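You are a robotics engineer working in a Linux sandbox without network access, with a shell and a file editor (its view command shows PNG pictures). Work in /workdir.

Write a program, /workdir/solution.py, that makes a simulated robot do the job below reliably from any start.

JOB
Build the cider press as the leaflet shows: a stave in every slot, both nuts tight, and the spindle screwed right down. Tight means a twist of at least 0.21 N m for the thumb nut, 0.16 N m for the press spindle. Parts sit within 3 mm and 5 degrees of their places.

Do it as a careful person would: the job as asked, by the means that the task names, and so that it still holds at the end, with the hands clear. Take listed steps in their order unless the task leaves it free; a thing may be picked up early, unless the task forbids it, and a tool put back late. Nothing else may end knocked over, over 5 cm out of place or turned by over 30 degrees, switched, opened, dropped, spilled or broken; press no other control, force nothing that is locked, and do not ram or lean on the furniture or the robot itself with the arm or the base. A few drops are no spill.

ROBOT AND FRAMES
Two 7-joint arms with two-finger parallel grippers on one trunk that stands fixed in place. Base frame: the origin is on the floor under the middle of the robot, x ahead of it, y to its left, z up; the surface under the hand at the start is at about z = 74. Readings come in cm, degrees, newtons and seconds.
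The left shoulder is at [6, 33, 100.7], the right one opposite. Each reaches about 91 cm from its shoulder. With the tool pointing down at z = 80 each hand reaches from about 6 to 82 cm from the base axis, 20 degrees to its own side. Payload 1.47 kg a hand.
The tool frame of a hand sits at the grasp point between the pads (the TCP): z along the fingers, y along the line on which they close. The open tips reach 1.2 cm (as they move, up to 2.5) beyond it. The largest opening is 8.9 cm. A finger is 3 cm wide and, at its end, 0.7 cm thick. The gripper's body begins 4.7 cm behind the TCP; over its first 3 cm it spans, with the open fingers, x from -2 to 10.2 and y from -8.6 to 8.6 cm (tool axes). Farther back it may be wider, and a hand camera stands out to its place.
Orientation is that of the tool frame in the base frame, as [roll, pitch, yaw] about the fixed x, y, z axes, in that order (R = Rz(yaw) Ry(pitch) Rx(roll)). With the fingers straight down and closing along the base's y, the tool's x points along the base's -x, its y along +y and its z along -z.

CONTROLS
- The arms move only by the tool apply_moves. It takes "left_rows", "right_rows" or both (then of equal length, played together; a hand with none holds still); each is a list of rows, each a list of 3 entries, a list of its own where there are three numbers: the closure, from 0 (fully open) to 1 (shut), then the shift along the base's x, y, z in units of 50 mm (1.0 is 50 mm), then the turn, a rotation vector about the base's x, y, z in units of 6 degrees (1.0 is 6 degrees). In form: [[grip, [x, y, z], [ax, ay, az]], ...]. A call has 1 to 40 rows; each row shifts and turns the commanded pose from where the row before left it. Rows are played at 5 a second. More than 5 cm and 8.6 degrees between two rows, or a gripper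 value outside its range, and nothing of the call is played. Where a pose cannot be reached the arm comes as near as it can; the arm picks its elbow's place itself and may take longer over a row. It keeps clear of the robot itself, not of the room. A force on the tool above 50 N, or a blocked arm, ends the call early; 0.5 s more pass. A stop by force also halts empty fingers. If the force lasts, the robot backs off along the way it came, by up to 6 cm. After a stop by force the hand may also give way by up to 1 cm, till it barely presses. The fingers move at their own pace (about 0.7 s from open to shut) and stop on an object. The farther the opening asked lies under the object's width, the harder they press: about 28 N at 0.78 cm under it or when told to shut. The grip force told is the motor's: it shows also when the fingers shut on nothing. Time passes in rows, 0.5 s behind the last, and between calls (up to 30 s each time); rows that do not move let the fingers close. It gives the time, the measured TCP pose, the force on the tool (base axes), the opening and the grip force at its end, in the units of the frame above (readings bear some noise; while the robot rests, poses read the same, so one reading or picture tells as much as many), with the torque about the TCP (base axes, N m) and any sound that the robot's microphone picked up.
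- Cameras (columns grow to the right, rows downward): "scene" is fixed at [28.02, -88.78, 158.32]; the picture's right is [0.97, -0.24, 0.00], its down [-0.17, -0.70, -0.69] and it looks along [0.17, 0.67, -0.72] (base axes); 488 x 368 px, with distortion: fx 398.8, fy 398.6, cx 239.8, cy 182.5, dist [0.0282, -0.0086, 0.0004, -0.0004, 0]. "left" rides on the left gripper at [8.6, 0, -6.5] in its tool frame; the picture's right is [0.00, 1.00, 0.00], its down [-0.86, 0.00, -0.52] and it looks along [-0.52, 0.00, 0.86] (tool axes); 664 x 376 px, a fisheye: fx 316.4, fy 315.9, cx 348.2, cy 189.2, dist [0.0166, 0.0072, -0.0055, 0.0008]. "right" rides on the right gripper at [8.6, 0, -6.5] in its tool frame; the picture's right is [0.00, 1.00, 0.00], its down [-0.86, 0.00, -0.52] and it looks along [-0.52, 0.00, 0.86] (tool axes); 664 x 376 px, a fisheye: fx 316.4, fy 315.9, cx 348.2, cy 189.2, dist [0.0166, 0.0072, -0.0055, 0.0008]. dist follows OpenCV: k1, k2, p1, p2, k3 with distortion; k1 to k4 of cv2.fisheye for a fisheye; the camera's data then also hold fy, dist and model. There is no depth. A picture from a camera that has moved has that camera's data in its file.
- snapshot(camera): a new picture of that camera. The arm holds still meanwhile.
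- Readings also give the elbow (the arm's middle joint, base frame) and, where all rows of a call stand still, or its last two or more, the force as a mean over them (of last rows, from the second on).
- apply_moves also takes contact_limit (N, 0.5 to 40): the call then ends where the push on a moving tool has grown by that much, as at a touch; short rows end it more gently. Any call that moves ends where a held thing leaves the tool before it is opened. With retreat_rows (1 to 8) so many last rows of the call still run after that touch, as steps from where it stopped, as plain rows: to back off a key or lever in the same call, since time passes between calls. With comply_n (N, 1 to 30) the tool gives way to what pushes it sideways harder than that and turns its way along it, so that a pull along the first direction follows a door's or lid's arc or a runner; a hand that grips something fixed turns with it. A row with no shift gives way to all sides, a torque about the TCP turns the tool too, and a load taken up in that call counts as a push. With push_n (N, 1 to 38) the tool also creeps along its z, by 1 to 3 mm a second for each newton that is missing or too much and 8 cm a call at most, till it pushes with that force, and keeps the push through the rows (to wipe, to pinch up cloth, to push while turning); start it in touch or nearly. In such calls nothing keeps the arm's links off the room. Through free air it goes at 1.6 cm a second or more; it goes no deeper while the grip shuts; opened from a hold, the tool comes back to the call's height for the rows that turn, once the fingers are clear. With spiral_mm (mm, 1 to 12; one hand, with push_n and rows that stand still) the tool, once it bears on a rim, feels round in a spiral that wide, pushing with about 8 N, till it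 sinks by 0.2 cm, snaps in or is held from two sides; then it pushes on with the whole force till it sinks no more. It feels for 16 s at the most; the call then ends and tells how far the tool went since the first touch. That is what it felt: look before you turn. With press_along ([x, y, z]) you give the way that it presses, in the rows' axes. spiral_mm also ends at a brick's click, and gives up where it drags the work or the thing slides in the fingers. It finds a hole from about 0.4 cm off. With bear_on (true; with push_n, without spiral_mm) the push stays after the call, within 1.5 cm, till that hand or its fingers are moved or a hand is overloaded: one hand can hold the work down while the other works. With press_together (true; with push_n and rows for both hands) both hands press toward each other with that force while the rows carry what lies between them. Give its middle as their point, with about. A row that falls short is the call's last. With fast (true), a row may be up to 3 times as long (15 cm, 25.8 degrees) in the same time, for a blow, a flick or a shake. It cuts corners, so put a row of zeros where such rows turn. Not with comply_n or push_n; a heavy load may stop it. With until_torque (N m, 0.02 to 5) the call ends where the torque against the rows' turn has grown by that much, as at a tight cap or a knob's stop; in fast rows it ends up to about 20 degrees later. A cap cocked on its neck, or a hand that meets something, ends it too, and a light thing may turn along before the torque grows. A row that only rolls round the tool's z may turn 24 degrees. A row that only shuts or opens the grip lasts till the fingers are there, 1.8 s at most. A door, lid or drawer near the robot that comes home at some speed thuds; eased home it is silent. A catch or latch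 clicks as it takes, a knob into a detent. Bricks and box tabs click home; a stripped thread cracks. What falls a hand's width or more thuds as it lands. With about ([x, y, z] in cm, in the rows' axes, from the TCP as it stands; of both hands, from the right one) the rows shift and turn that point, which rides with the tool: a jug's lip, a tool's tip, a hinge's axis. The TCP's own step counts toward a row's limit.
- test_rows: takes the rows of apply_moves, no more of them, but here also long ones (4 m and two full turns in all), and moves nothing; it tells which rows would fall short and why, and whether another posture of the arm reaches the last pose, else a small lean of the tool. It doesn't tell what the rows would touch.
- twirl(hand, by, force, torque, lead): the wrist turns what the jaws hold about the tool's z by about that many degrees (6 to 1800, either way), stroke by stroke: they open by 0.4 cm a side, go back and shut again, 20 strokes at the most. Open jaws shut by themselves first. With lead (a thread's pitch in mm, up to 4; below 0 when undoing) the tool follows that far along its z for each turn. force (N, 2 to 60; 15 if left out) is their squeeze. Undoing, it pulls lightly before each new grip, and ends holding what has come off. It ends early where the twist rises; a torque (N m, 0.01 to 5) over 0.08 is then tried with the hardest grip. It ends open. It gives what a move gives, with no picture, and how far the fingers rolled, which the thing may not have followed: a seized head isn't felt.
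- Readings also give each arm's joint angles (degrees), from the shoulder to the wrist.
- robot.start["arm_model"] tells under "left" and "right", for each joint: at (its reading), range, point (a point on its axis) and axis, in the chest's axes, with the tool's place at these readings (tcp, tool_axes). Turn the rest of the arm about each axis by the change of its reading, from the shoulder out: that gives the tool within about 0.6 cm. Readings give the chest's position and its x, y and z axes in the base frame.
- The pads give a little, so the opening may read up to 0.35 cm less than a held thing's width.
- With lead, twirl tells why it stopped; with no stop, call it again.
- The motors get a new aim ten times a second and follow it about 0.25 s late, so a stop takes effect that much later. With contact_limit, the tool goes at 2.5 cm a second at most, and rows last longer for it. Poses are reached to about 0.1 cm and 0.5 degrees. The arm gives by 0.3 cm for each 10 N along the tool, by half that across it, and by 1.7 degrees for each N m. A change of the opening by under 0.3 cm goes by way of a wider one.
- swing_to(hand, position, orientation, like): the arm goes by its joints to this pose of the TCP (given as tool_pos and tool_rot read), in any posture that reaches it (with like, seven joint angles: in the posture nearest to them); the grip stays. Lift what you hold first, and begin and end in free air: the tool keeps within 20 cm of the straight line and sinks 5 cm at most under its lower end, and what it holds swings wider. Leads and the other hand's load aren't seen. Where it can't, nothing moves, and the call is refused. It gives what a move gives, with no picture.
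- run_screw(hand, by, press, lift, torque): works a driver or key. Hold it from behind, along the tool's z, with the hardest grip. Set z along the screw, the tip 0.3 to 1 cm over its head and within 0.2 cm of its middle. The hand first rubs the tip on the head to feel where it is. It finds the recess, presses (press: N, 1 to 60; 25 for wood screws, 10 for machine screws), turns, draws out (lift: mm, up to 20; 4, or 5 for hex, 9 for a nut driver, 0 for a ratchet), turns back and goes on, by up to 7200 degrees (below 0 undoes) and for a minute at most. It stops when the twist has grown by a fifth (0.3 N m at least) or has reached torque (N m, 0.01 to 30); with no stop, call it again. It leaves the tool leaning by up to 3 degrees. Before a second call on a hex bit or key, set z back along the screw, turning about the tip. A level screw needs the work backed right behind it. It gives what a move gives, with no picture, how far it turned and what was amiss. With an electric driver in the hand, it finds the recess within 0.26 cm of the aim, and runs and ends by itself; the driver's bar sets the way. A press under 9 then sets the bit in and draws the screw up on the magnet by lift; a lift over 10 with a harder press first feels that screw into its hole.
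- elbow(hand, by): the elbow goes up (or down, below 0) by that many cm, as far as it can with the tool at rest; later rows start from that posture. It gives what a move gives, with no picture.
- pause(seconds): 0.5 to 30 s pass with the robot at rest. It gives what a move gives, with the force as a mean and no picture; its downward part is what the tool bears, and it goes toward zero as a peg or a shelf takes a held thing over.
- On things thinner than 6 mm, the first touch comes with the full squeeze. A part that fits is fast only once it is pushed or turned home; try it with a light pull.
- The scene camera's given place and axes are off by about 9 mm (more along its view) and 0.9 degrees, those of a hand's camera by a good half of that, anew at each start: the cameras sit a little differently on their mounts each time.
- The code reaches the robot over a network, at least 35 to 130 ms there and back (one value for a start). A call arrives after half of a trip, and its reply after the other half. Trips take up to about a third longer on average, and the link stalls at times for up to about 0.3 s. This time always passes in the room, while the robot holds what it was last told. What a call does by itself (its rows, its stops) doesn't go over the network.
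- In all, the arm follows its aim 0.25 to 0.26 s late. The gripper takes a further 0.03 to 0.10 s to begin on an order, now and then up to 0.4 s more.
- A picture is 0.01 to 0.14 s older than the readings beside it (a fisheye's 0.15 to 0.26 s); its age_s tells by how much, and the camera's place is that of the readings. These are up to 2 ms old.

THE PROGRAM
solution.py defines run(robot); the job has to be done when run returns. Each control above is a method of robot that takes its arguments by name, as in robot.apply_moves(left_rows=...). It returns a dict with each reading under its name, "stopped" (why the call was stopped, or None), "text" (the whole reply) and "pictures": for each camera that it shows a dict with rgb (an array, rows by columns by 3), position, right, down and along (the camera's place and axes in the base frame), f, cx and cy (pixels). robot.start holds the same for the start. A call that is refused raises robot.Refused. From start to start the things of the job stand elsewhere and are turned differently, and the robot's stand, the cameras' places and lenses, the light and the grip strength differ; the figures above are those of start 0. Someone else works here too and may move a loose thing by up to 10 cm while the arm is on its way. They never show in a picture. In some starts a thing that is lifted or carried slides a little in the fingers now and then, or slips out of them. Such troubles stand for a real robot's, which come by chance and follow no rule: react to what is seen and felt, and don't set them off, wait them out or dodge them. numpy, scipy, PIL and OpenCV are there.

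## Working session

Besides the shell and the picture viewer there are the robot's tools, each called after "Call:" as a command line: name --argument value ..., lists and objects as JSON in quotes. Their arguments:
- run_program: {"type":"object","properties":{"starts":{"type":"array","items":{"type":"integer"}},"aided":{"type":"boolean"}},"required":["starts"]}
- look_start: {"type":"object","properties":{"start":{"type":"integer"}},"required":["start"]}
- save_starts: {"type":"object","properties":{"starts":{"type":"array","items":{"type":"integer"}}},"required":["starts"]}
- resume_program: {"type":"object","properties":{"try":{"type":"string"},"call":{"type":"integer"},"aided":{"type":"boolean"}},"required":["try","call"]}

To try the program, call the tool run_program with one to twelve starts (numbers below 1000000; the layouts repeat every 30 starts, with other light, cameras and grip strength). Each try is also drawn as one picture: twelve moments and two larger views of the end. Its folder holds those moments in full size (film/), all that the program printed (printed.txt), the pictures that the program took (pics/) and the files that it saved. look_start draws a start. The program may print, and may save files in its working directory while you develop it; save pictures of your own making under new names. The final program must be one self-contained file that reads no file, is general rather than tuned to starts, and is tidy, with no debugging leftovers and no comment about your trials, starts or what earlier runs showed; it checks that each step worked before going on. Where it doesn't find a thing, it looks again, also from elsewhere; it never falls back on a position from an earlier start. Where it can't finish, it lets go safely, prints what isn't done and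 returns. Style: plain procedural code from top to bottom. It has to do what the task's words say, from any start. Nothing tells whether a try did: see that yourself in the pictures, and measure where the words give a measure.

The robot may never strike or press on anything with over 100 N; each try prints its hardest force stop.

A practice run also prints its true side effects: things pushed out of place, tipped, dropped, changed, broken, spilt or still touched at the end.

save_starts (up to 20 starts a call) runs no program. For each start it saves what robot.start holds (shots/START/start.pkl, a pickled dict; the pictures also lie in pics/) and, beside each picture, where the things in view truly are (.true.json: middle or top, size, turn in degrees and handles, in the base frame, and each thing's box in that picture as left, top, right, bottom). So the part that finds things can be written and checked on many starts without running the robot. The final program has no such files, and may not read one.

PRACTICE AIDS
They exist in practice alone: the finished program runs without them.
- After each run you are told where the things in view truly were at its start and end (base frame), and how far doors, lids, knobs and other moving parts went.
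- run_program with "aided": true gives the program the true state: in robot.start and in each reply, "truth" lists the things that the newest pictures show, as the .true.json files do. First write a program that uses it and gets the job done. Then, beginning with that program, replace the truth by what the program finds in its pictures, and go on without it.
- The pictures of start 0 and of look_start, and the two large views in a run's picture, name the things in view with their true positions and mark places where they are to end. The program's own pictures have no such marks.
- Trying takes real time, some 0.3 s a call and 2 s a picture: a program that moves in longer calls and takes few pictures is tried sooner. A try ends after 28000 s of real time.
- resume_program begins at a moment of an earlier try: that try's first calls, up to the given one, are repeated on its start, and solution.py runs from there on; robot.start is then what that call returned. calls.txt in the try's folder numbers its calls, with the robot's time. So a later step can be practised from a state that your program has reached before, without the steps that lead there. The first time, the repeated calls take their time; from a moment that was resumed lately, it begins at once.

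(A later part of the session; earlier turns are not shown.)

```bash
cd /workdir && cat src/30_vision.py src/35_hunt.py src/40_survey.py
```

```text
# ---------------------------------------------------------------- seeing

def look(hand):
    """A picture from a hand at rest, with what is needed to measure in it."""
    picture = call('snapshot', camera=hand)['pictures'][hand]
    view = dict(picture, hand=hand, tool=tool_pose(hand), width=opening(hand))
    dev_keep(view)  # DEV
    return dict(view, tone=16 * np.sqrt(picture['rgb'].astype(np.float32) + 4))


def camera_pose(view):
    return view['tool'] @ state['mount'][view['hand']]


def project(view, points, camera=None):
    """Where points of the base frame appear in a fisheye picture."""
    camera = camera_pose(view) if camera is None else camera
    local = (points - camera[:3, 3]) @ camera[:3, :3]
    off_axis = np.maximum(np.hypot(local[..., 0], local[..., 1]), 1e-9)
    angle = np.minimum(np.arctan2(off_axis, local[..., 2]), 1.4)
    scale = angle * np.polyval([*view['dist'][::-1], 1], angle ** 2) / off_axis
    return local[..., :2] * scale[..., None] * [view['f'], view['fy']] + [view['cx'], view['cy']]


def sample(image, pixels):
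    pixels = pixels.astype(np.float32)
    return cv2.remap(image, pixels[..., 0], pixels[..., 1], cv2.INTER_LINEAR)


def clear_pixels(view):
    """1 where the picture shows the room, 0 at its border and behind the fingers."""
    if 'clear' not in view:
        rows, columns = np.indices(view['rgb'].shape[:2])
        clear = np.pad(np.ones_like(rows[3:-3, 3:-3], np.uint8), 3)
        clear[np.hypot(columns - view['cx'], rows - view['cy']) > 1.02 * view['f']] = 0
        for solid in finger_solids(view['width']) + knuckle_solids(view['width']):
            corners = project(view, apply(view['tool'], cloud(solid, 2.)))
            cv2.fillConvexPoly(clear, cv2.convexHull(np.round(corners).astype(np.int32)), 0)
        view['clear'] = cv2.erode(clear, np.ones((5, 5), np.uint8)).astype(np.float32)
    return view['clear']


def visible_edges(model, eye):
    """Points and directions of the edges and outlines that are seen from eye, all in the thing's frame."""
    points, directions, first, second = model['edges'].transpose(1, 0, 2)
    sight = eye - points
    sight /= np.linalg.norm(sight, axis=1)[:, None]
    facing = np.maximum((sight * first).sum(1), (sight * second).sum(1)) > .12
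    points, directions = list(points[facing]), list(directions[facing])
    for solid in model['solids']:
        if 'radius' in solid and not solid['lobes']:
            away = (eye - solid['pose'][:3, 3])[:2]
            if np.hypot(*away) > 1.3 * solid['radius']:
                for side in -1, 1:
                    angle = np.arctan2(away[1], away[0]) + side * np.arccos(solid['radius'] / np.hypot(*away))
                    foot = solid['pose'][:3, 3] + solid['radius'] * np.array([np.cos(angle), np.sin(angle), 0])
                    heights = np.arange(solid['low'] + .4, solid['high'] - .3, 1.5 * model['spacing'])
                    points += [foot + UP * z for z in heights]
                    directions += [UP] * len(heights)
    points, directions = np.reshape(points, (-1, 3)), np.reshape(directions, (-1, 3))
    sight = eye - points
    sight /= np.linalg.norm(sight, axis=1)[:, None]
    rays = points[:, None] + sight[:, None] * np.arange(.3, 12, .4)[:, None]
    hidden = occupied(rays, [dict(model=model, pose=np.eye(4))]).any(1)
    return points[~hidden], directions[~hidden]


def match_edges(view, model, pose, reach):
    """Looks for the picture's edge within reach pixels of each edge point of the model."""
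    points, directions = visible_edges(model, (inv(pose) @ camera_pose(view))[:3, 3])
    pixels = project(view, apply(pose, points))
    along = project(view, apply(pose, points + .01 * directions)) - pixels
    along /= np.maximum(np.linalg.norm(along, axis=1), 1e-9)[:, None]
    shown = sample(clear_pixels(view), np.r_[pixels, [[0, 0]]][None])[0, :-1] > .99
    points, pixels, along = points[shown], pixels[shown], along[shown]
    normals = along[:, ::-1] * [1, -1]
    if not len(points):
        return points, pixels, normals, np.zeros(0), np.zeros(0, bool)
    steps = np.arange(-reach - 2, reach + 2.01, .25)
    lines = pixels[:, None] + normals[:, None] * steps[:, None]
    profiles = sum(sample(view['tone'], lines + along[:, None] * side) for side in (-1, 0, 1)) / 3
    slope = 4 * np.linalg.norm(ndimage.gaussian_filter1d(profiles, 2.8, axis=1, order=1, mode='nearest'), axis=2)
    peaks = slope * (slope >= ndimage.maximum_filter1d(slope, 3, axis=1))
    best = (peaks * np.exp(-.5 * (steps / reach) ** 2))[:, 8:-8].argmax(1) + 8
    row = np.arange(len(points))
    before, top, after = slope[row, best - 1], slope[row, best], slope[row, best + 1]
    offsets = steps[best] + .25 * np.clip((before - after) / (2 * (before - 2 * top + after) - 1e-9), -1, 1)
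    return points, pixels + normals * offsets[:, None], normals, offsets, peaks[row, best] > 5


def pixel_rates(view, points, normals, axes):
    """How fast points move along their normals in the picture as they shift along and turn about axes."""
    moved = project(view, points + .01 * axes[:3, :3].T[:, None]) - project(view, points)
    rates = 100 * (moved * normals).sum(2).T
    return np.c_[rates, np.radians(np.cross(apply(inv(axes), points), rates))]


def adjust(things, views, freedoms, reaches=(6, 4, 2.5, 1.5, 1.5), axes=None, mounts=False, guesses=None):
    """Moves the things, and with mounts the cameras on their hands, till their edges meet the pictures'.

    A freedom says how far a thing may be off: three shifts and three turns, in its own frame or in axes.
    guesses gives, view by view, where the first thing seems to be.
    """
    scale = np.concatenate([*freedoms, np.tile([.5, .5, .5, .5, .5, .5], 2) * mounts])
    slots = {hand: 6 * (len(things) + k) for k, hand in enumerate(HANDS)}
    total = np.zeros(len(scale))
    for reach in reaches:
        rows, gaps = [], []
        for k, thing in enumerate(things):
            for number, view in enumerate(views):
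                start = guesses[number] if guesses and reach == reaches[0] else thing['pose']
                points, pixels, normals, _, seen = match_edges(view, thing['model'], start, reach)
                points, pixels, normals = apply(thing['pose'], points[seen]), pixels[seen], normals[seen]
                row = np.zeros((len(points), len(scale)))
                row[:, 6 * k:6 * k + 6] = pixel_rates(view, points, normals, thing['pose'] if axes is None else axes)
                if mounts:
                    row[:, slots[view['hand']]:][:, :6] = -pixel_rates(view, points, normals, camera_pose(view))
                rows.append(row * scale)
                gaps.append(((pixels - project(view, points)) * normals).sum(1))
        rows, gaps, step = np.concatenate(rows), np.concatenate(gaps), np.zeros(len(scale))
        for width in np.geomspace(2 * reach, max(.4, reach / 5), 8):
            weighted = rows.T / (1 + ((gaps - rows @ step) / width) ** 2)
            step = np.linalg.solve(weighted @ rows + np.eye(len(scale)), weighted @ gaps - total)
        total += step
        for k, thing in enumerate(things):
            frame = thing['pose'] if axes is None else axes
            thing['pose'] = frame @ nudge((step * scale)[6 * k:]) @ inv(frame) @ thing['pose']
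        for hand, slot in slots.items():
            state['mount'][hand] = state['mount'][hand] @ nudge((step * scale)[slot:])


def fit(model, pose, views, freedom, **options):
    """Refines one pose; gives it and how well the pictures bear it out."""
    thing = dict(model=model, pose=pose)
    adjust([thing], views, [freedom], **options)
    return thing['pose'], support(model, thing['pose'], views)


def best_of(model, poses, views):
    return max(poses, key=lambda pose: support(model, pose, views))


def edge_hits(model, pose, views, known=()):
    """For each edge point of the model that no known thing hides, whether it lies on an edge in the picture."""
    hits = []
    for view in views:
        eye = camera_pose(view)[:3, 3]
        near = max(.9, .06 * view['f'] / np.linalg.norm(eye - pose[:3, 3]))
        points, _, _, offsets, seen = match_edges(view, model, pose, 2 * near)
        rays = eye + (apply(pose, points) - eye)[:, None] * np.linspace(.5, .985, 25)[:, None]
        hits += list((seen & (np.abs(offsets) < near))[~occupied(rays, known).any(1)])
    return np.array(hits)


def support(model, pose, views, known=()):
    hits = edge_hits(model, pose, views, known)
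    return hits.sum() / max(len(hits), .2 * len(model['edges']))


def plane(xs, ys, z):
    return np.stack([*np.meshgrid(xs, ys, indexing='ij'), np.full((len(xs), len(ys)), z)], -1).astype(np.float32)


def table_tone(views):
    """The colour of the table top in these pictures: that of the greener half of it."""
    points = plane(np.arange(44., 76.), np.arange(-45., 45.), TABLE)
    tones = np.concatenate([sample(view['tone'], project(view, points))[sample(clear_pixels(view),
                            project(view, points)) > .99] for view in views])
    green = tones[:, 1] / tones[:, 0]
    return np.median(tones[green > np.median(green)], 0)


def has_tint(tones, hand, tint):
    """Which pixels have the named colour, judged against the table's in the same camera."""
    red, green, blue = np.moveaxis(2 * np.log(np.maximum(tones, 1) / state['table tone'][hand]), -1, 0)
    looks = np.stack([red - green, green - blue, green], -1)
    return ((looks > TINTS[tint][0]) & (looks < TINTS[tint][1])).all(-1)


def from_above(views, xs, ys, z, tint):
    """The level z as the pictures show it: its edges, with their angles doubled, and where it has the tint."""
    points = plane(xs, ys, z)
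    edges = colour = count = 0
    for view in views:
        pixels = project(view, points)
        cell = (xs[1] - xs[0]) * view['f'] / max(camera_pose(view)[2, 3] - z, 5.)
        plan = sample(cv2.GaussianBlur(view['tone'], (0, 0), max(.4 * cell, .5)), pixels)
        clear = cv2.erode(sample(clear_pixels(view), pixels), np.ones((3, 3))) > .99
        doubled = ((cv2.Sobel(plan, -1, 0, 1) + 1j * cv2.Sobel(plan, -1, 1, 0)) ** 2).sum(2) / 64
        edges = edges + clear * doubled / (np.abs(doubled) + 10 ** 2)
        colour = colour + clear * has_tint(plan, view['hand'], tint)
        count = count + clear
    count = np.maximum(count, min(len(views), 2))
    return (edges / count).astype(np.complex64), (colour / count).astype(np.float32)


def candidates(model, views, centre, half):
    """The five likeliest poses of a thing that stands on the table within half of centre, each with a score."""
    points, directions = visible_edges(model, 500 * UP)
    level = np.flatnonzero(np.abs(directions[:, 2]) < .3)
    level = level[np.linspace(0, len(level) - 1, min(len(level), 110)).astype(int)]
    normals = np.exp(-2j * np.radians(heading(directions[level].T) + 90))
    points = np.r_[points[level], model['faces']] + TABLE * UP
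    radius = np.hypot(points[:, 0], points[:, 1]).max()
    step = np.clip(radius / 28, .2, .6)
    margin = int(radius / step) + 2
    xs, ys = [c + step * np.arange(-int(h / step) - margin, int(h / step) + margin + 1) for c, h in zip(centre, half)]
    heights = np.round(points[:, 2] / (2 * step)) * 2 * step
    fields = {z: from_above(views, xs, ys, points[heights == z, 2].mean(), model['tint']) for z in set(heights)}
    period = max(model['period'], 1)
    yaws = np.arange(-period / 2, period / 2, np.degrees(1.6 * step / radius))
    scores = []
    for yaw in yaws:
        cells = np.round(apply(turn(z=yaw), points)[:, :2] / step).astype(int) + margin
        windows = [np.s_[i:i + len(xs) - 2 * margin, j:j + len(ys) - 2 * margin] for i, j in cells]
        turned = (normals * np.exp(-2j * np.radians(yaw))).astype(np.complex64)
        edges = sum((fields[z][0][window] * normal).real for z, window, normal in zip(heights, windows, turned))
        colour = sum(fields[z][1][window] for z, window in list(zip(heights, windows))[len(level):])
        scores.append(edges / len(level) * (.1 + colour / len(model['faces'])))
    best, turned = np.max(scores, 0), np.argmax(scores, 0)
    peaks = np.argwhere(best == ndimage.maximum_filter(best, int(2.5 / step)))
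    peaks = sorted(peaks.tolist(), key=lambda cell: -best[tuple(cell)])[:5]
    return [(best[i, j], shift(xs[i + margin], ys[j + margin], TABLE) @ turn(z=yaws[turned[i, j]])) for i, j in peaks]


# ---------------------------------------------------------------- seeing a part that lies anyhow

def fresh_clues(view, tint, known):
    """A picture's edges (angles doubled) and its pixels of the tint, less what known things or the floor explain."""
    tone = cv2.GaussianBlur(view['tone'], (0, 0), .7)
    lines, cover = np.ones_like(clear_pixels(view)), np.full_like(clear_pixels(view), .5)
    table = cv2.erode(has_tint(tone, view['hand'], 'table') * clear_pixels(view), np.ones((7, 7)))
    if table.any():
        cv2.fillConvexPoly(cover, cv2.convexHull(cv2.findNonZero(table)), 1)
    for thing in known:
        points, directions = visible_edges(thing['model'], (inv(thing['pose']) @ camera_pose(view))[:3, 3])
        ends = points[:, None] + directions[:, None] * thing['model']['spacing'] * [[-.7], [.7]]
        cv2.polylines(lines, np.round(project(view, apply(thing['pose'], ends))).astype(np.int32), False, 0, 3)
        for points in thing['model']['clouds'] if thing['model']['tint'] == tint else []:
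            outline = cv2.convexHull(np.round(project(view, apply(thing['pose'], points))).astype(np.int32))
            cv2.fillConvexPoly(cover, outline, .6)
    doubled = ((cv2.Sobel(tone, -1, 1, 0) + 1j * cv2.Sobel(tone, -1, 0, 1)) ** 2).sum(2) / 64
    edges = lines * doubled / (np.abs(doubled) + 10 ** 2)
    colour = cover * has_tint(tone, view['hand'], tint)
    return (np.dstack([edges.real, edges.imag, colour]) * clear_pixels(view)[..., None]).astype(np.float32)


def likeness(poses, edges, body, views, clues):
    """Scores many poses at once by the clues along these edges and at these points inside the part."""
    turns, places, count = poses[:, :3, :3], poses[:, None, :3, 3], len(edges)
    points = np.r_[edges[:, 0], edges[:, 0] + .05 * edges[:, 1], body] @ turns.transpose(0, 2, 1) + places
    sharp = shown = colour = 0
    for view, clue in zip(views, clues):
        eyes = ((camera_pose(view)[:3, 3] - places) @ turns)[:, 0]
        facing = np.maximum(*[eyes @ edges[:, face].T - (edges[:, 0] * edges[:, face]).sum(1) for face in (2, 3)]) > 2
        pixels = project(view, points)
        found = sample(clue, pixels)
        along = (pixels[:, count:2 * count] - pixels[:, :count]) @ [1, 1j]
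        across = -along ** 2 / (np.abs(along) ** 2 + 1e-9)
        sharp += (facing * (found[:, :count, 0] * across.real + found[:, :count, 1] * across.imag)).sum(1)
        shown += facing.sum(1)
        colour += found[:, 2 * count:, 2].mean(1) / len(views)
    return (.03 + sharp / np.maximum(shown, 1)) * colour ** 2


def many_poses(turns, places):
    poses = np.tile(np.eye(4), (len(turns), 1, 1))
    poses[:, :3, :3], poses[:, :3, 3] = turns.as_matrix(), places
    return poses


def scatter(body, views, clues, known, centre, half):
    """Many poses that put the body on free places where the pictures have its tint; half of them lie square."""
    random, count = state['random'], 30000
    spots = random.uniform([*(centre[:2] - half), TABLE], [*(centre[:2] + half), TABLE + 23], (600, 1000, 3))
    votes = sum(sample(clue[..., 2], project(view, spots)) for view, clue in zip(views, clues)).ravel()
    best = np.argsort(-votes)[:count]
    spots = spots.reshape(-1, 3)[best]
    weights = ~occupied(spots, known) * votes[best].astype(float) ** 6 + 1e-9
    angles = random.uniform(-180, 180, (count, 3))
    angles[::2, :2] = 90 * np.round(angles[::2, :2] / 90)
    turns = Rotation.from_euler('zyz', angles, degrees=True)
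    places = random.choice(spots, count, p=weights / weights.sum())
    return many_poses(turns, places - turns.apply(random.choice(body, count)))


def hunt(model, views, known, centre, half):
    """The likeliest poses of a part that lies anyhow within half of centre: the best of many are bred on."""
    random = state['random']
    clues = [fresh_clues(view, model['tint'], known) for view in views]
    body = random.uniform(model['edges'][:, 0].min(0), model['edges'][:, 0].max(0), (1000, 3))
    body = body[occupied(body, [dict(model=model, pose=np.eye(4))])][:16] - model['middle']
    edges = random.permutation(model['edges'])[:48]
    edges[:, 0] -= model['middle']
    lever = np.sqrt(edges[:, 0].var(0).sum() - edges[:, 0].var(0))
    poses, kin = scatter(body, views, clues, known, centre, half), 1
    for keep, blur in (600, 5), (300, 4), (150, 3), (100, 2.5), (60, 2), (40, 1.5), (30, 1.5), (20, 1), (12, 1), (5, 1):
        poses[:, 2, 3] = np.maximum(poses[:, 2, 3], TABLE - (poses[:, 2, :3] @ edges[:, 0].T).min(1))
        blurred = [cv2.GaussianBlur(clue, (0, 0), blur) for clue in clues]
        scores = np.concatenate([likeness(some, edges, body, views, blurred) for some in np.array_split(poses, 15)])
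        best = np.arange(0, len(poses), kin) + scores.reshape(-1, kin).argmax(1)
        best = best[np.argsort(-scores[best])[:keep]]
        winners, kin = poses[best], 24
        noise = (random.normal(size=(keep, kin, 6)) * np.linspace(0, blur / 9, kin)[:, None]).reshape(-1, 6)
        poses = np.repeat(winners, kin, 0) @ many_poses(Rotation.from_rotvec(noise[:, 3:] / lever), noise[:, :3])
    dev_note('hunt scores', scores[best])  # DEV
    return [pose @ shift(*-model['middle']) for pose in winners[scores[best] > .07]
            if occupied(apply(pose, body), known).mean() < .5]


# ---------------------------------------------------------------- finding things

INVENTORY = ['leaflet', 'rack', 'rack', 'beam', 'hoop', 'plate', 'spindle', 'spacer', 'thrust block', 'nut', 'nut']


def add_thing(kind, pose, **more):
    thing = dict(kind=kind, model=SHAPES[kind], pose=pose, status='standing', **more)
    state['things'].append(thing)
    return thing


def flat_freedom(model, shifted=1., turned=3.):
    return [shifted, shifted, 0, 0, 0, turned if model['period'] else 0]


def find(model, views, centre=(58, -5), half=(42, 68), own=(), expected=None):
    """The pose of a thing in the pictures, at a place that no other known thing takes; None if there is none."""
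    taken = [thing for thing in state['things'] if not any(thing is other for other in own)]
    likely = [pose for score, pose in candidates(model, views, centre, half) if score > .2]
    best, found = .5, None
    for pose in likely if expected is None else [expected, *likely]:
        if occupied(apply(pose, model['faces'] - .7 * UP), taken).mean() > .25:
            continue
        pose, borne = fit(model, pose, views, flat_freedom(model), axes=shift(*pose[:3, 3]), reaches=(6, 4, 2.5, 1.5))
        dev_note('  candidate', round(borne, 2), dev_six(pose))  # DEV
        if borne > best + .02:
            best, found = borne, pose
    return found


def overview(turn_number=0):
    """Pictures of the whole table from both hands; each further turn takes them from other places."""
    views = []
    for hand in sorted(HANDS, key=lambda hand: hand not in state['out']):
        use(hand)
        set_fingers(hand, 0)
        for x, y in (44, 40), (67, 38), (65, 10), (44, 10):
            x, y = x - 5 * (turn_number % 2), y + 7 * min(turn_number, 1) * (-1) ** turn_number
            travel(hand, shift(x, y * HANDS[hand], 112) @ pointing_down(180 - 10 * HANDS[hand], -28))
            views.append(look(hand))
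    return views


def find_base(views):
    """Finds the base by its slots, and sets the cameras' mounts roughly right on it."""
    deck = dict(model=SHAPES['deck'], pose=candidates(SHAPES['deck'], views, (58, 0), (32, 35))[0][1])
    guesses = [find(deck['model'], [view], deck['pose'][:2, 3], (2.5, 2.5)) for view in views]
    showing = [view for view, guess in zip(views, guesses) if guess is not None]
    if {view['hand'] for view in showing} != set(HANDS):
        return None
    guesses = [guess @ turn(z=30 * round(rotvec(inv(guess) @ deck['pose'])[2] / 30))
               for guess in guesses if guess is not None]
    adjust([deck], showing, [flat_freedom(deck['model'])], (2.5, 4, 3, 2, 1.5), mounts=True, guesses=guesses)
    poses = [deck['pose'] @ turn(z=yaw) for yaw in range(-90, 90, 30)]
    return add_thing('base', best_of(SHAPES['base'], poses, views))


def find_leaflet(views):
    """The leaflet's foot shows where it stands; sliding the model along that finds its ends."""
    model = SHAPES['leaflet']
    score, foot = candidates(model, views, (80, 0), (25, 25))[0]
    foot = fit(model, foot, views, flat_freedom(model))[0]
    return best_of(model, [foot @ shift(y=y) for y in np.arange(-12, 12, .3)], views) if score > .4 else None


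def views_round(hand, centre, nearest):
    """Pictures of a point from all round, from nearest cm away or as little more as there is room."""
    use(hand)
    set_fingers(hand, 0)
    heights, points = height_map(2.), np.concatenate(hand_points(0))
    rolls = 50, 115, 180, 245, 310
    views = []
    for roll in rolls[::-1] if wrist_roll(hand, tool_pose(hand)) > 180 else rolls:
        yaw = heading(centre - shoulder(hand)) + HANDS[hand] * roll
        for distance, pitch in itertools.product(nearest + np.arange(0, 13, 4), (0, -15, 15, -30)):
            tool = pointing_down(yaw, pitch)
            tool = shift(*(centre - apply(tool @ CAMERA_MOUNT, [0, -.15 * distance, distance]))) @ tool
            if spare_reach(hand, tool) > 1 and lift_needed(heights, tool, points) < 0:
                with contextlib.suppress(Mishap):
                    travel(hand, tool)
                    views.append(look(hand))
                break
    return views


def survey():
    """Finds everything on the table and calibrates both hand cameras on it."""
    missing = list(INVENTORY)
    for turn_number in range(3):
        views = overview(turn_number)
        state['table tone'] = {hand: table_tone([view for view in views if view['hand'] == hand]) for hand in HANDS}
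        state['base'] = state['base'] or find_base(views)
        if state['base']:
            for kind in list(missing):
                dev_note('find', kind)  # DEV
                pose = find_leaflet(views) if kind == 'leaflet' else find(SHAPES[kind], views)
                if pose is not None:
                    add_thing(kind, pose)
                    missing.remove(kind)
            if not missing:
                break
    else:
        raise Trouble('not found: ' + (', '.join(missing) if state['base'] else 'the base'))
    holder = find(SHAPES['holder'], views)
    if holder is not None:
        add_thing('holder', holder)
    for hand in sorted(HANDS, key=lambda hand: hand not in state['out']):
        views += views_round(hand, apply(state['base']['pose'], [0, 0, DECK]), 19)
    marks = [thing for thing in state['things'] if thing['kind'] not in ('arm base', 'leaflet')]
    adjust(marks, views, [flat_freedom(thing['model']) for thing in marks], (6, 4, 3, 2, 1.5, 1.5), mounts=True)
    dev_note('mounts', [np.r_[(inv(CAMERA_MOUNT) @ m)[:3, 3], rotvec(inv(CAMERA_MOUNT) @ m)] for m in state['mount'].values()])  # DEV
    dev_note('things', [(t['kind'], np.r_[t['pose'][:2, 3], rotvec(t['pose'])[2]], round(support(t['model'], t['pose'], views), 2)) for t in state['things'][2:]])  # DEV
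    if support(SHAPES['base'], state['base']['pose'], views) < .6:
        raise Trouble('the pictures of the base do not agree')
    places = np.concatenate([apply(thing['pose'], thing['model']['edges'][:, 0])[:, :2] for thing in marks])
    state['table'] = places.min(0), places.max(0)
    for rack in [thing for thing in marks if thing['kind'] == 'rack']:
        rack['model'] = rack_shape([])
        for at in RACK_PLACES:
            add_thing('stave', rack['pose'] @ shift(*at, 1.), rack=rack, at=at)
```

```bash
cd /workdir && cat src/50_plan.py src/60_handle.py
```

```text
# ---------------------------------------------------------------- choosing grips

# width: between the pads; band: the heights on the part that they may hold; spots: where, in its plan;
# step: the turn from one equal grip to the next; lead: how far it slides into its place.
PARTS = {
    'plate': dict(width=1.59, band=(3.3, 6.1), spots=[(0, 0)], step=15, lead=0.),
    'spacer': dict(width=4.8, band=(.8, 3.), spots=[(0, 0)], step=15, lead=4.7),
    'thrust block': dict(width=3.75, band=(.8, 2.7), spots=[(0, 0)], step=15, lead=1.7),
    'stave': dict(width=1., band=(7.6, 9.6), spots=[(0, 0)], step=180, lead=1.8),
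    'hoop': dict(width=1.81, band=(.6, 2.05), spots=[(0, 6.3), (0, -6.3)], step=30, lead=1.05),
    'beam': dict(width=3.6, band=(.6, 2.2), spots=[(0, 0), (3.5, 0)], step=180, lead=3.6),
    'nut': dict(width=2.9, band=(.35, 1.6), spots=[(0, 0)], step=15, lead=.6),
    'spindle': dict(width=4.86, band=(6., 7.7), spots=[(0, 0)], step=60, lead=3.4),
}
# For a part that has tipped over: the width, the grip's turns about the part's z, y and z again, places on the
# part's axis, and the band of heights over such a place.
TIPPED_GRIPS = {
    'spacer': [(4.8, (0, 90, 0), (1.4, 1.8), (-1.28, 1.5)), (3.02, (0, 90, 90), (1.51,), (-1.28, 1.5))],
    'thrust block': [(3.75, (0, 90, 0), (1.4, 1.8), (-1.28, 1.5)), (3.2, (0, 90, 90), (1.6,), (-1.1, 1.5)),
                     (3.75, (0, 180, 0), (2.7,), (.5, 2.7))],
    'stave': [(2.36, (90, 90, 0), (8.1, 6.5, 4.8), (-.33, .48)), (1., (0, 90, 0), (8.1, 6.5, 4.8), (-.6, 1.18))],
    'beam': [(2.6, (90, 90, 90), (1.3,), (-1., 1.6)), (3.6, (0, 180, 0), (2.2,), (.3, 2.2))],
    'nut': [(2.9, (0, 90, 0), (1.2, 1.45), (-1.28, 1.5)), (1.6, (0, 90, 90), (.8,), (-1., 1.5))],
    'spindle': [(5.38, (30, 90, 0), (6.4,), (-1.28, 1.5)), (1.15, (30, 90, 0), (3.2, 2.), (-.5, 1.)),
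                (4.86, (0, 180, 0), (7.7,), (.2, 1.4))],
}
REVERSIBLE = 'stave', 'spacer', 'nut'
PITCHES = 0, -10, 10, -20, 20, -28, 28, -36, 36, -45, -57
HOVER = 7.
WIDE_GAP = 1.6
NARROW_GAP = .8


def grip_pose(width, band, pitch):
    """The tool's pose over the origin, with the lowest corner of the pads at the foot of the band."""
    (low, high), side, angle = band, 1 if pitch > 0 else -1, np.radians(abs(pitch))
    aside = min(1.5 * np.cos(angle), (high - low) / 3 / max(np.tan(angle), 1e-6))
    return shift(-side * aside, 0, low) @ pointing_down(0, pitch) @ shift(-1.5 * side, 0, -fingertip(width))


def top_grips(kind):
    """Grips from above on an upright part: the width, the tool's pose in the part's frame, and a cost."""
    width, band = PARTS[kind]['width'], PARTS[kind]['band']
    return [(width, shift(*spot) @ grip_pose(width, band, pitch), abs(spot[0]) + .3 * bool(pitch) - .01 * pitch)
            for spot in PARTS[kind]['spots'] for pitch in PITCHES]


@functools.lru_cache(None)
def all_grips(kind):
    """Those too for a part that has tipped over, less any in which the hand would meet the part."""
    grips = [(width, turn(z=yaw) @ shift(z=place) @ turn(y=side) @ turn(z=spin) @ grip_pose(width, band, pitch),
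              .3 * rank) for width, (yaw, tip, spin), places, band in TIPPED_GRIPS.get(kind, [])
             for rank, place in enumerate(places) for side in {tip, 360 - tip} for pitch in PITCHES]
    part = [dict(model=SHAPES[kind], pose=np.eye(4))]
    return top_grips(kind) + [grip for grip in grips
                              if not occupied(apply(grip[1], np.concatenate(hand_points(grip[0] + .3))), part).any()]


def alike(kind, pose, flips=False):
    """The poses that are the same as this one for such a part."""
    poses = [pose @ turn(z=yaw) for yaw in range(0, 360, PARTS[kind]['step'])]
    return poses + [pose @ upside_down(SHAPES[kind]) for pose in poses if flips and kind in REVERSIBLE]


def surroundings(ignored):
    """Maps to check a hand against: each with whether it is for the fingers, and the cost of reaching into it."""
    return [(height_map(margin, ignored if fingers else []), fingers, cost) for margin, fingers, cost in (
        (.05, True, np.inf), (.5, False, np.inf), (.5, True, 1.), (1.1, False, 1.5), (2., False, .5))]


def pose_cost(hand, tool, widths, maps, lift):
    """How awkward a pose is that the tool comes down to from lift above; infinite if it cannot be taken."""
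    lean = np.degrees(np.arccos(np.clip(-tool[2, 2], -1, 1)))
    if lean > 65 or abs(tool[2, 1]) > .35:
        return np.inf
    reach = min(spare_reach(hand, tool), spare_reach(hand, shift(z=lift) @ tool))
    roll = abs(wrist_roll(hand, tool) - 180)
    if reach < -.3 or roll > 160 - max(lean - 25, 0) or lift_needed(maps[-1][0], tool, forearm_points(hand, tool)) > 0:
        return np.inf
    cost = max(3 - reach, 0) ** 2 / 3 + (roll / 170) ** 4 + (lean / 31) ** 2 + 20 * tool[2, 1] ** 2
    for heights, fingers, penalty in maps:
        if cost < np.inf and lift_needed(heights, tool, hand_points(*widths)[not fingers]) > 0:
            cost += penalty
    return cost


def best_pose(hand, poses, grip, gap, maps, lift):
    """Which of a part's poses suits the hand best with this grip, after its cost."""
    width, tool, _ = grip
    costs = [pose_cost(hand, pose @ tool, (width, width + gap), maps, lift) for pose in poses]
    return min(costs), poses[np.argmin(costs)]


def plan(parts, grips, goals, lead, gap=WIDE_GAP, skew=0):
    """The best choice of part, hand and grip to bring one of the parts to one of the goals; None if there is none.

    With a skew the fingers come down askew, and turn the part as they shut.
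    """
    kind, starts = parts[0]['kind'], []
    for part in parts:
        maps, poses = surroundings([part]), alike(kind, part['pose'] @ turn(z=skew), flips=True)
        for hand, (number, grip) in itertools.product(HANDS, enumerate(grips)):
            cost, start = best_pose(hand, poses, grip, gap, maps, HOVER)
            cost += grip[2] + .4 * (hand not in state['out']) + .02 * np.linalg.norm((start - goals[0])[:3, 3])
            cost += 3 * sum(np.abs(start @ grip[1] - failed)[:3, :3].max() < .1 for failed in part.get('failed', []))
            starts.append((cost, hand, number, part, start))
    staves = [thing for thing in state['things'] if thing['kind'] == 'stave' and kind == 'hoop']
    maps, ends, least, best = surroundings(parts + staves), {}, np.inf, None
    for cost, hand, number, part, start in sorted(starts, key=lambda start: start[0]):
        if cost < least:
            if (hand, number) not in ends:
                ends[hand, number] = best_pose(hand, goals, grips[number], NARROW_GAP, maps,
                                               11. if kind == 'stave' else lead + 2)
            if cost + ends[hand, number][0] < least:
                least = cost + ends[hand, number][0]
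                best = dict(part=part, hand=hand, width=grips[number][0], tool=grips[number][1], gap=gap, lead=lead,
                            turned=inv(part['pose']) @ start, goal=ends[hand, number][1])
                best['cost'] = least  # DEV
    return best


def with_room(part, poses, margin):
    """Those of the poses in which the part would be margin away from everything else."""
    heights, points = height_map(margin, [part]), np.concatenate(part['model']['clouds'])
    return [pose for pose in poses if lift_needed(heights, pose, points) < .5]


def free_places(part):
    """For each hand, the three roomiest places of the table in its reach, near the part and the press."""
    room = cv2.distanceTransform((height_map(0., [part]) <= TABLE).astype(np.uint8), cv2.DIST_L2, 5) / 10
    between = (part['pose'] + state['base']['pose'])[:3, 3] / 2
    places = sorted(plane(np.arange(20, 90, 2), np.arange(-50, 51, 2), TABLE).reshape(-1, 3),
                    key=lambda place: .1 * np.linalg.norm(place - between) - min(room[map_cells(place)], 11))
    chosen = []
    for (hand, count), place in itertools.product(zip(HANDS, (3, 6)), places):
        if (len(chosen) < count and on_table(place, 5.) and 35 < np.hypot(*(place - shoulder(hand))[:2]) < 68
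                and all(np.linalg.norm(place - other) > 8 for other in chosen)):
            chosen.append(place)
    return chosen


def handy(part, poses):
    """Those of the poses from which a hand could well take the part and turn it upright."""
    kind, maps = part['kind'], surroundings([part])
    grips = [grip for grip in all_grips(kind) if apply(grip[1], hand_points(grip[0])[1])[:, 2].min() > .6]
    return [pose for pose in poses if any(
        best_pose(hand, alike(kind, pose, flips=True), grip, WIDE_GAP, maps, HOVER)[0] < 5
        for hand in HANDS for grip in grips if grip[1][2, 2] < -.5)]


def free_poses(part):
    """Lists of poses for the part at free places: upright, half-way up if it is overturned, and tilted as it is."""
    kind, model, tilts = part['kind'], part['model'], [part['pose']]
    if part['pose'][2, 2] < .2 and kind not in REVERSIBLE:
        tilts.insert(0, turn(y=90))
    places = [shift(*place) @ turn(z=yaw) for place in free_places(part) for yaw in range(0, 360, 20)]
    if kind != 'spindle':
        yield with_room(part, places, 2.)
    for tilt in tilts:
        tilt = shift(*-apply(tilt, model['middle'])[:2], -apply(tilt, model['edges'][:, 0])[:, 2].min()) @ tilt
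        poses = with_room(part, [place @ tilt for place in places[::2]], 3.)
        yield [pose for place in handy(part, poses) or poses for pose in alike(kind, place, flips=True)]


def plan_stopover(part):
    """A way to set a part that lies awkwardly down at a free place, from where it can be taken as usual."""
    kind = part['kind']
    tries = [(WIDE_GAP, 0), (NARROW_GAP, 0)]
    for skew in 25, -25, 40, -40:
        if kind == 'stave':
            tries.append((2., skew))
        swept = [part['pose'] @ turn(z=yaw) for yaw in np.linspace(0, skew, 8)]
        if kind == 'beam' and len(with_room(part, swept, 1.)) == len(swept):
            tries.append((FULL_OPEN - PARTS[kind]['width'], skew))
    for goals in filter(None, free_poses(part)):
        for gap, skew in tries:
            choice = plan([part], all_grips(kind), goals, 0., gap, skew)
            if choice:
                return choice
    return None


def choose(parts, goal):
    """The next carry towards the goal. Parts that have gone astray come first, as they may lie in the way."""
    kind = parts[0]['kind']
    grips = all_grips(kind) if kind == 'spindle' else top_grips(kind)
    for group in filter(None, ([part for part in parts if part['status'] == 'astray'], parts)):
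        direct = group, grips, alike(kind, goal), PARTS[kind]['lead']
        choice = plan(*direct) or plan(*direct, NARROW_GAP) or next(filter(None, map(plan_stopover, group)), None)
        if choice:
            return choice
    raise Trouble('no hand can bring the %s to its place' % kind)


# ---------------------------------------------------------------- keeping track of parts

def sight(part, views, half=3.):
    """Finds a standing part again near where it was, a stave by its rack; gives how far it has moved, or None."""
    thing = part.get('rack', part)
    staves = [other for other in state['things'] if other.get('rack') is thing]
    model = rack_shape([stave['at'] for stave in staves]) if staves else part['model']
    before = thing['pose']
    pose = find(model, views, before[:2, 3], (half, half), own=[thing, *staves], expected=before)
    if pose is None:
        return None
    period, yaw = thing['model']['period'], rotvec(inv(before) @ pose)[2]
    thing['pose'] = pose @ turn(z=-period * round(yaw / period) if period else -yaw)
    for stave in staves:
        stave['pose'] = thing['pose'] @ shift(*stave['at'], 1.)
    corners = model['edges'][:, 0]
    moved = np.linalg.norm(apply(thing['pose'], corners) - apply(before, corners), axis=1).max()
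    dev_note('sight', thing['kind'], round(moved, 2), dev_six(thing['pose']))  # DEV
    return moved


def locate(part, views, centre, half):
    """Finds a part in the pictures, however it lies; True if it is there."""
    if 'rack' in part:
        sight(part, views, half)
    model = part['model']
    known = [thing for thing in state['things'] if thing is not part and thing['kind'] not in ('arm base', 'leaflet')]
    poses = hunt(model, views, known, centre, half)
    poses += [pose @ upside_down(model) for pose in poses] + [part['pose'], part['origin']]
    poses = [fit(model, pose, views, [.5, .5, .5, 5, 5, 5], reaches=(3, 2.5, 1.5, 1.5))[0] for pose in poses]
    pose = max(poses, key=lambda pose: (edge_hits(model, pose, views, known) - .45).sum() * (30 + pose[2, 2]))
    dev_note('   evidence', [(round((edge_hits(model, f, views, known) - .45).sum()), round(f[2, 2], 1)) for f in poses])  # DEV
    dev_note('locate', part['kind'], round(support(model, pose, views, known), 2), apply(pose, model['middle']), 'tilt', round(np.degrees(np.arccos(np.clip(pose[2, 2], -1, 1))), 1))  # DEV
    dev_truth(part, pose)  # DEV
    if support(model, pose, views, known) < .52:
        return False
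    part['pose'] = pose
    part.pop('rack', None)
    return True


def look_round(part, place):
    """Looks for a part from all round a place, and then from round the part if that lies farther off."""
    for _ in range(2):
        hand = min(HANDS, key=lambda hand: np.linalg.norm(place - shoulder(hand)) - 10 * (hand in state['out']))
        views = views_round(hand, np.minimum(place, [np.inf, np.inf, TABLE + 7]), 26)
        if len(views) < 2 or not locate(part, views, place, 20.):
            return False
        place, before = middle_of(part), place
        if np.hypot(*(place - before)[:2]) < 10:
            break
    return True


def search(part):
    """Looks for a missing part where it was last, then where it came from, then on the whole table."""
    for hand in state['out']:
        rise(hand, 5.)
    found = look_round(part, middle_of(part)) or look_round(part, part['origin'][:3, 3])
    for turn_number in range(2):
        found = found or (locate(part, overview(turn_number), state['base']['pose'][:3, 3], 60.)
                          and look_round(part, middle_of(part)))
    if not found:
        raise Trouble('the %s is nowhere to be seen' % part['kind'])
    part['status'] = 'astray'


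def fit_height(hand, model, pose, offsets, yaws=(0,)):
    """Measures in a new picture where along the vertical a part is; gives its pose and how well that is borne out."""
    views = [look(hand)]
    pose = best_of(model, [shift(z=z) @ pose @ turn(z=yaw) for z in offsets for yaw in yaws], views)
    freedom = [.03, .03, .2, 0, 0, 5 * (len(yaws) > 1)]
    return fit(model, pose, views, freedom, axes=shift(*pose[:3, 3]), reaches=(2.5, 1.5, 1.5))


def sits(part, goal):
    """Whether the part was seen upright at the goal, or screwed in below it."""
    error = middle_of(part) - apply(goal, part['model']['middle'])
    return np.hypot(*error[:2]) < .25 and -2 < error[2] < .4 and part['pose'][2, 2] > np.cos(np.radians(5))


# ---------------------------------------------------------------- handling parts

TOUCH = 4.


def grasp(choice):
    """Comes down on the chosen part and grips it. A standing part is checked in a picture on the way and below."""
    hand, part, width = choice['hand'], choice['part'], choice['width']
    standing = part['status'] == 'standing'
    part.update(status='missing', origin=part['pose'])
    use(hand)
    set_fingers(hand, width + choice['gap'])
    travel(hand, shift(z=HOVER) @ part['pose'] @ choice['turned'] @ choice['tool'])
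    moved = sight(part, [look(hand)]) if standing else 0
    if moved is not None and moved < .5:
        tool = part['pose'] @ choice['turned'] @ choice['tool']
        if (move(hand, [shift(z=1.) @ tool], step=.5, contact_limit=TOUCH)
                or move(hand, [tool], step=.3, rest=3, contact_limit=TOUCH)):
            raise Mishap('the fingers touched something on their way down to the %s' % part['kind'])
        moved = sight(part, [look(hand)]) if standing else 0
    if moved is None or moved >= .5:
        part['status'] = 'missing' if moved is None else 'standing'
        raise Mishap('the %s is not where it was' % part['kind'])
    part['grip'] = inv(tool_pose(hand)) @ part['pose'] @ choice['turned']
    dev_note('grip error', dev_six(choice['tool'] @ part['grip']))  # DEV
    part['grip'][1, 3] = inv(choice['tool'])[1, 3]
    set_fingers(hand, 0)
    dev_note('gripped', opening(hand), state['now'][hand + '_gripper_force'], state['now'][hand + '_force'])  # DEV
    if not -.4 < opening(hand) - width < .3:
        set_fingers(hand, width + choice['gap'])
        raise Mishap('the fingers did not close on the %s as expected' % part['kind'])
    part.pop('rack', None)
    state['held'][hand] = part


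def ease_down(hand, target, point):
    """Comes down to the target in guarded steps, till point (tool frame) lies true or something is touched."""
    height = (tool_pose(hand) - target)[2, 3]
    for left in [height] * bool(height > 1.5) + [left for left in (1., .4) if left < height] + [0] * 3:
        aim = shift(z=left) @ target
        stopped = move(hand, [aim], step=.5 if left > .5 else .2, contact_limit=TOUCH)
        error = apply(tool_pose(hand), point) - apply(aim, point)
        if stopped or (left == 0 and np.hypot(*error[:2]) < .06):
            break
    dev_note('   ease', round(left, 1), error, rotvec(tool_pose(hand) @ inv(aim)))  # DEV


def depth_left(part, goal):
    return (part['pose'] - goal)[2, 3]


def slide_in(hand, part, goal, lead):
    """Lowers the held part onto its seat, feeling for the way in where it catches; True once it is there."""
    enough = min(.6 * lead, 1.1) or 1.2
    for _ in range(4):
        rise(hand, -depth_left(part, goal) - .5, step=.13, contact_limit=TOUCH)
        caught = depth_left(part, goal)
        dev_note('slide', round(caught, 2), state['now'][hand + '_force'], state['now'][hand + '_torque'])  # DEV
        if caught < enough:
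            return True
        if part['kind'] == 'stave':
            rise(hand, -caught, step=.1, contact_limit=2 * TOUCH)
        elif lead:
            feel('apply_moves', hand, push_n=8, spiral_mm=3, press_along=[0, 0, -1])
        dev_note('pushed', round(depth_left(part, goal), 2), state['now'][hand + '_force'], state['now']['stopped'])  # DEV
        if depth_left(part, goal) > caught - .25:
            break
    move(hand, [], rest=3)
    pose, borne = fit_height(hand, part['model'], part['pose'], np.arange(-1.5, .1, .07))
    dev_note('slid', round((pose - part['pose'])[2, 3], 2), round(borne, 2))  # DEV
    return borne > .5 and (pose - goal)[2, 3] < .25


def let_go(hand):
    del state['held'][hand]
    set_fingers(hand, opening(hand) + NARROW_GAP)
    rise(hand, 3., rest=3)


def put(hand, goal, lead):
    """Brings the held part over the goal, lines it up, slides it in, lets go and checks it in a picture."""
    part = state['held'][hand]
    travel(hand, shift(z=lead + 1.5) @ goal @ inv(part['grip']))
    for aside in 0, .15, -.15, .3, -.3:
        ease_down(hand, shift(z=lead + .4) @ goal @ shift(aside) @ inv(part['grip']), part['grip'][:3, 3])
        if slide_in(hand, part, goal, lead):
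            break
        rise(hand, lead + 1. - depth_left(part, goal), step=.5, rest=3)
    else:
        raise Mishap('the %s does not go into its place' % part['kind'])
    let_go(hand)
    model = IN_PRESS[part['kind']]
    pose, borne = fit(model, goal, [look(hand)], flat_freedom(model, .3, 2), reaches=(3, 2, 1.5))
    dev_note('check', part['kind'], round(borne, 2), dev_six(inv(goal) @ pose))  # DEV
    part['pose'] = pose
    if borne > .5 and sits(part, goal):
        part['status'] = 'standing'


def set_down(hand):
    """Puts what the hand holds on a free place of the table."""
    call('pause', seconds=1.)
    use(hand)
    part = state['held'][hand]
    grip, maps = (opening(hand), inv(part['grip']), 0), surroundings([part])
    for goals in filter(None, free_poses(part)):
        cost, goal = best_pose(hand, goals, grip, NARROW_GAP, maps, 3.)
        if cost < np.inf:
            return put(hand, goal, 0.)
    raise Trouble('there is no free place for the %s' % part['kind'])


def carry(choice):
    """Takes the chosen part to the chosen goal; a grip that fails is remembered."""
    part = choice['part']
    dev_note('PLAN', part['kind'], choice['hand'], round(choice['cost'], 1), choice['width'], choice['gap'], 'lead', choice['lead'], 'leans', [round(np.degrees(np.arccos(np.clip(-(p @ choice['tool'])[2, 2], -1, 1)))) for p in (part['pose'] @ choice['turned'], choice['goal'])], dev_six(choice['goal']))  # DEV
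    part.setdefault('failed', []).append(part['pose'] @ choice['turned'] @ choice['tool'])
    grasp(choice)
    put(choice['hand'], choice['goal'], choice['lead'])
    part['failed'].pop()


# ---------------------------------------------------------------- screwing

def screw(part, tight, pitch, torque):
    """Turns a nut or the spindle down, a turn at a time, till it bears the torque at the height tight."""
    kind, model = part['kind'], IN_PRESS[part['kind']]
    grip, maps = top_grips(kind)[0], surroundings([part])
    starts = {hand: best_pose(hand, alike(kind, part['pose']), grip, WIDE_GAP, maps, 3.) for hand in HANDS}
    hand = min(HANDS, key=lambda hand: starts[hand][0] + .4 * (hand not in state['out']))
    use(hand)
    set_fingers(hand, grip[0] + WIDE_GAP)
    travel(hand, shift(z=3.) @ starts[hand][1] @ grip[1])
    part.update(status='missing', origin=part['pose'], pose=shift(*part['pose'][:3, 3]))
    stopped = None
    for _ in range(16):
        pose, borne = fit_height(hand, model, part['pose'], np.arange(-.6, .5, .07), range(0, model['period'] or 1, 6))
        dev_note('screw', kind, round(borne, 2), round(pose[2, 3] - tight, 2), dev_six(pose))  # DEV
        if borne < .35:
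            raise Mishap('the %s is not seen on its thread' % kind)
        part['pose'] = pose
        if stopped and 'torque' in stopped and abs(pose[2, 3] - tight) < .2:
            rise(hand, 3.)
            return
        # A stop short of the end is a thread that jams: it is eased by half a turn.
        by = -180 if stopped and pose[2, 3] > tight + .2 else 360
        tool = best_pose(hand, alike(kind, pose), grip, WIDE_GAP, maps, 0.)[1] @ grip[1]
        move(hand, [tool], step=.5, contact_limit=TOUCH)
        move(hand, [tool], rest=1)
        stopped = feel('twirl', hand, by=by, lead=np.sign(by) * pitch * 10, torque=torque)['stopped']
        dev_note('twirl', by, stopped, dev_six(inv(tool) @ tool_pose(hand)), state['now'][hand + '_joint angles'][6])  # DEV
        set_fingers(hand, grip[0] + WIDE_GAP)
    raise Trouble('the %s does not come tight' % kind)
```

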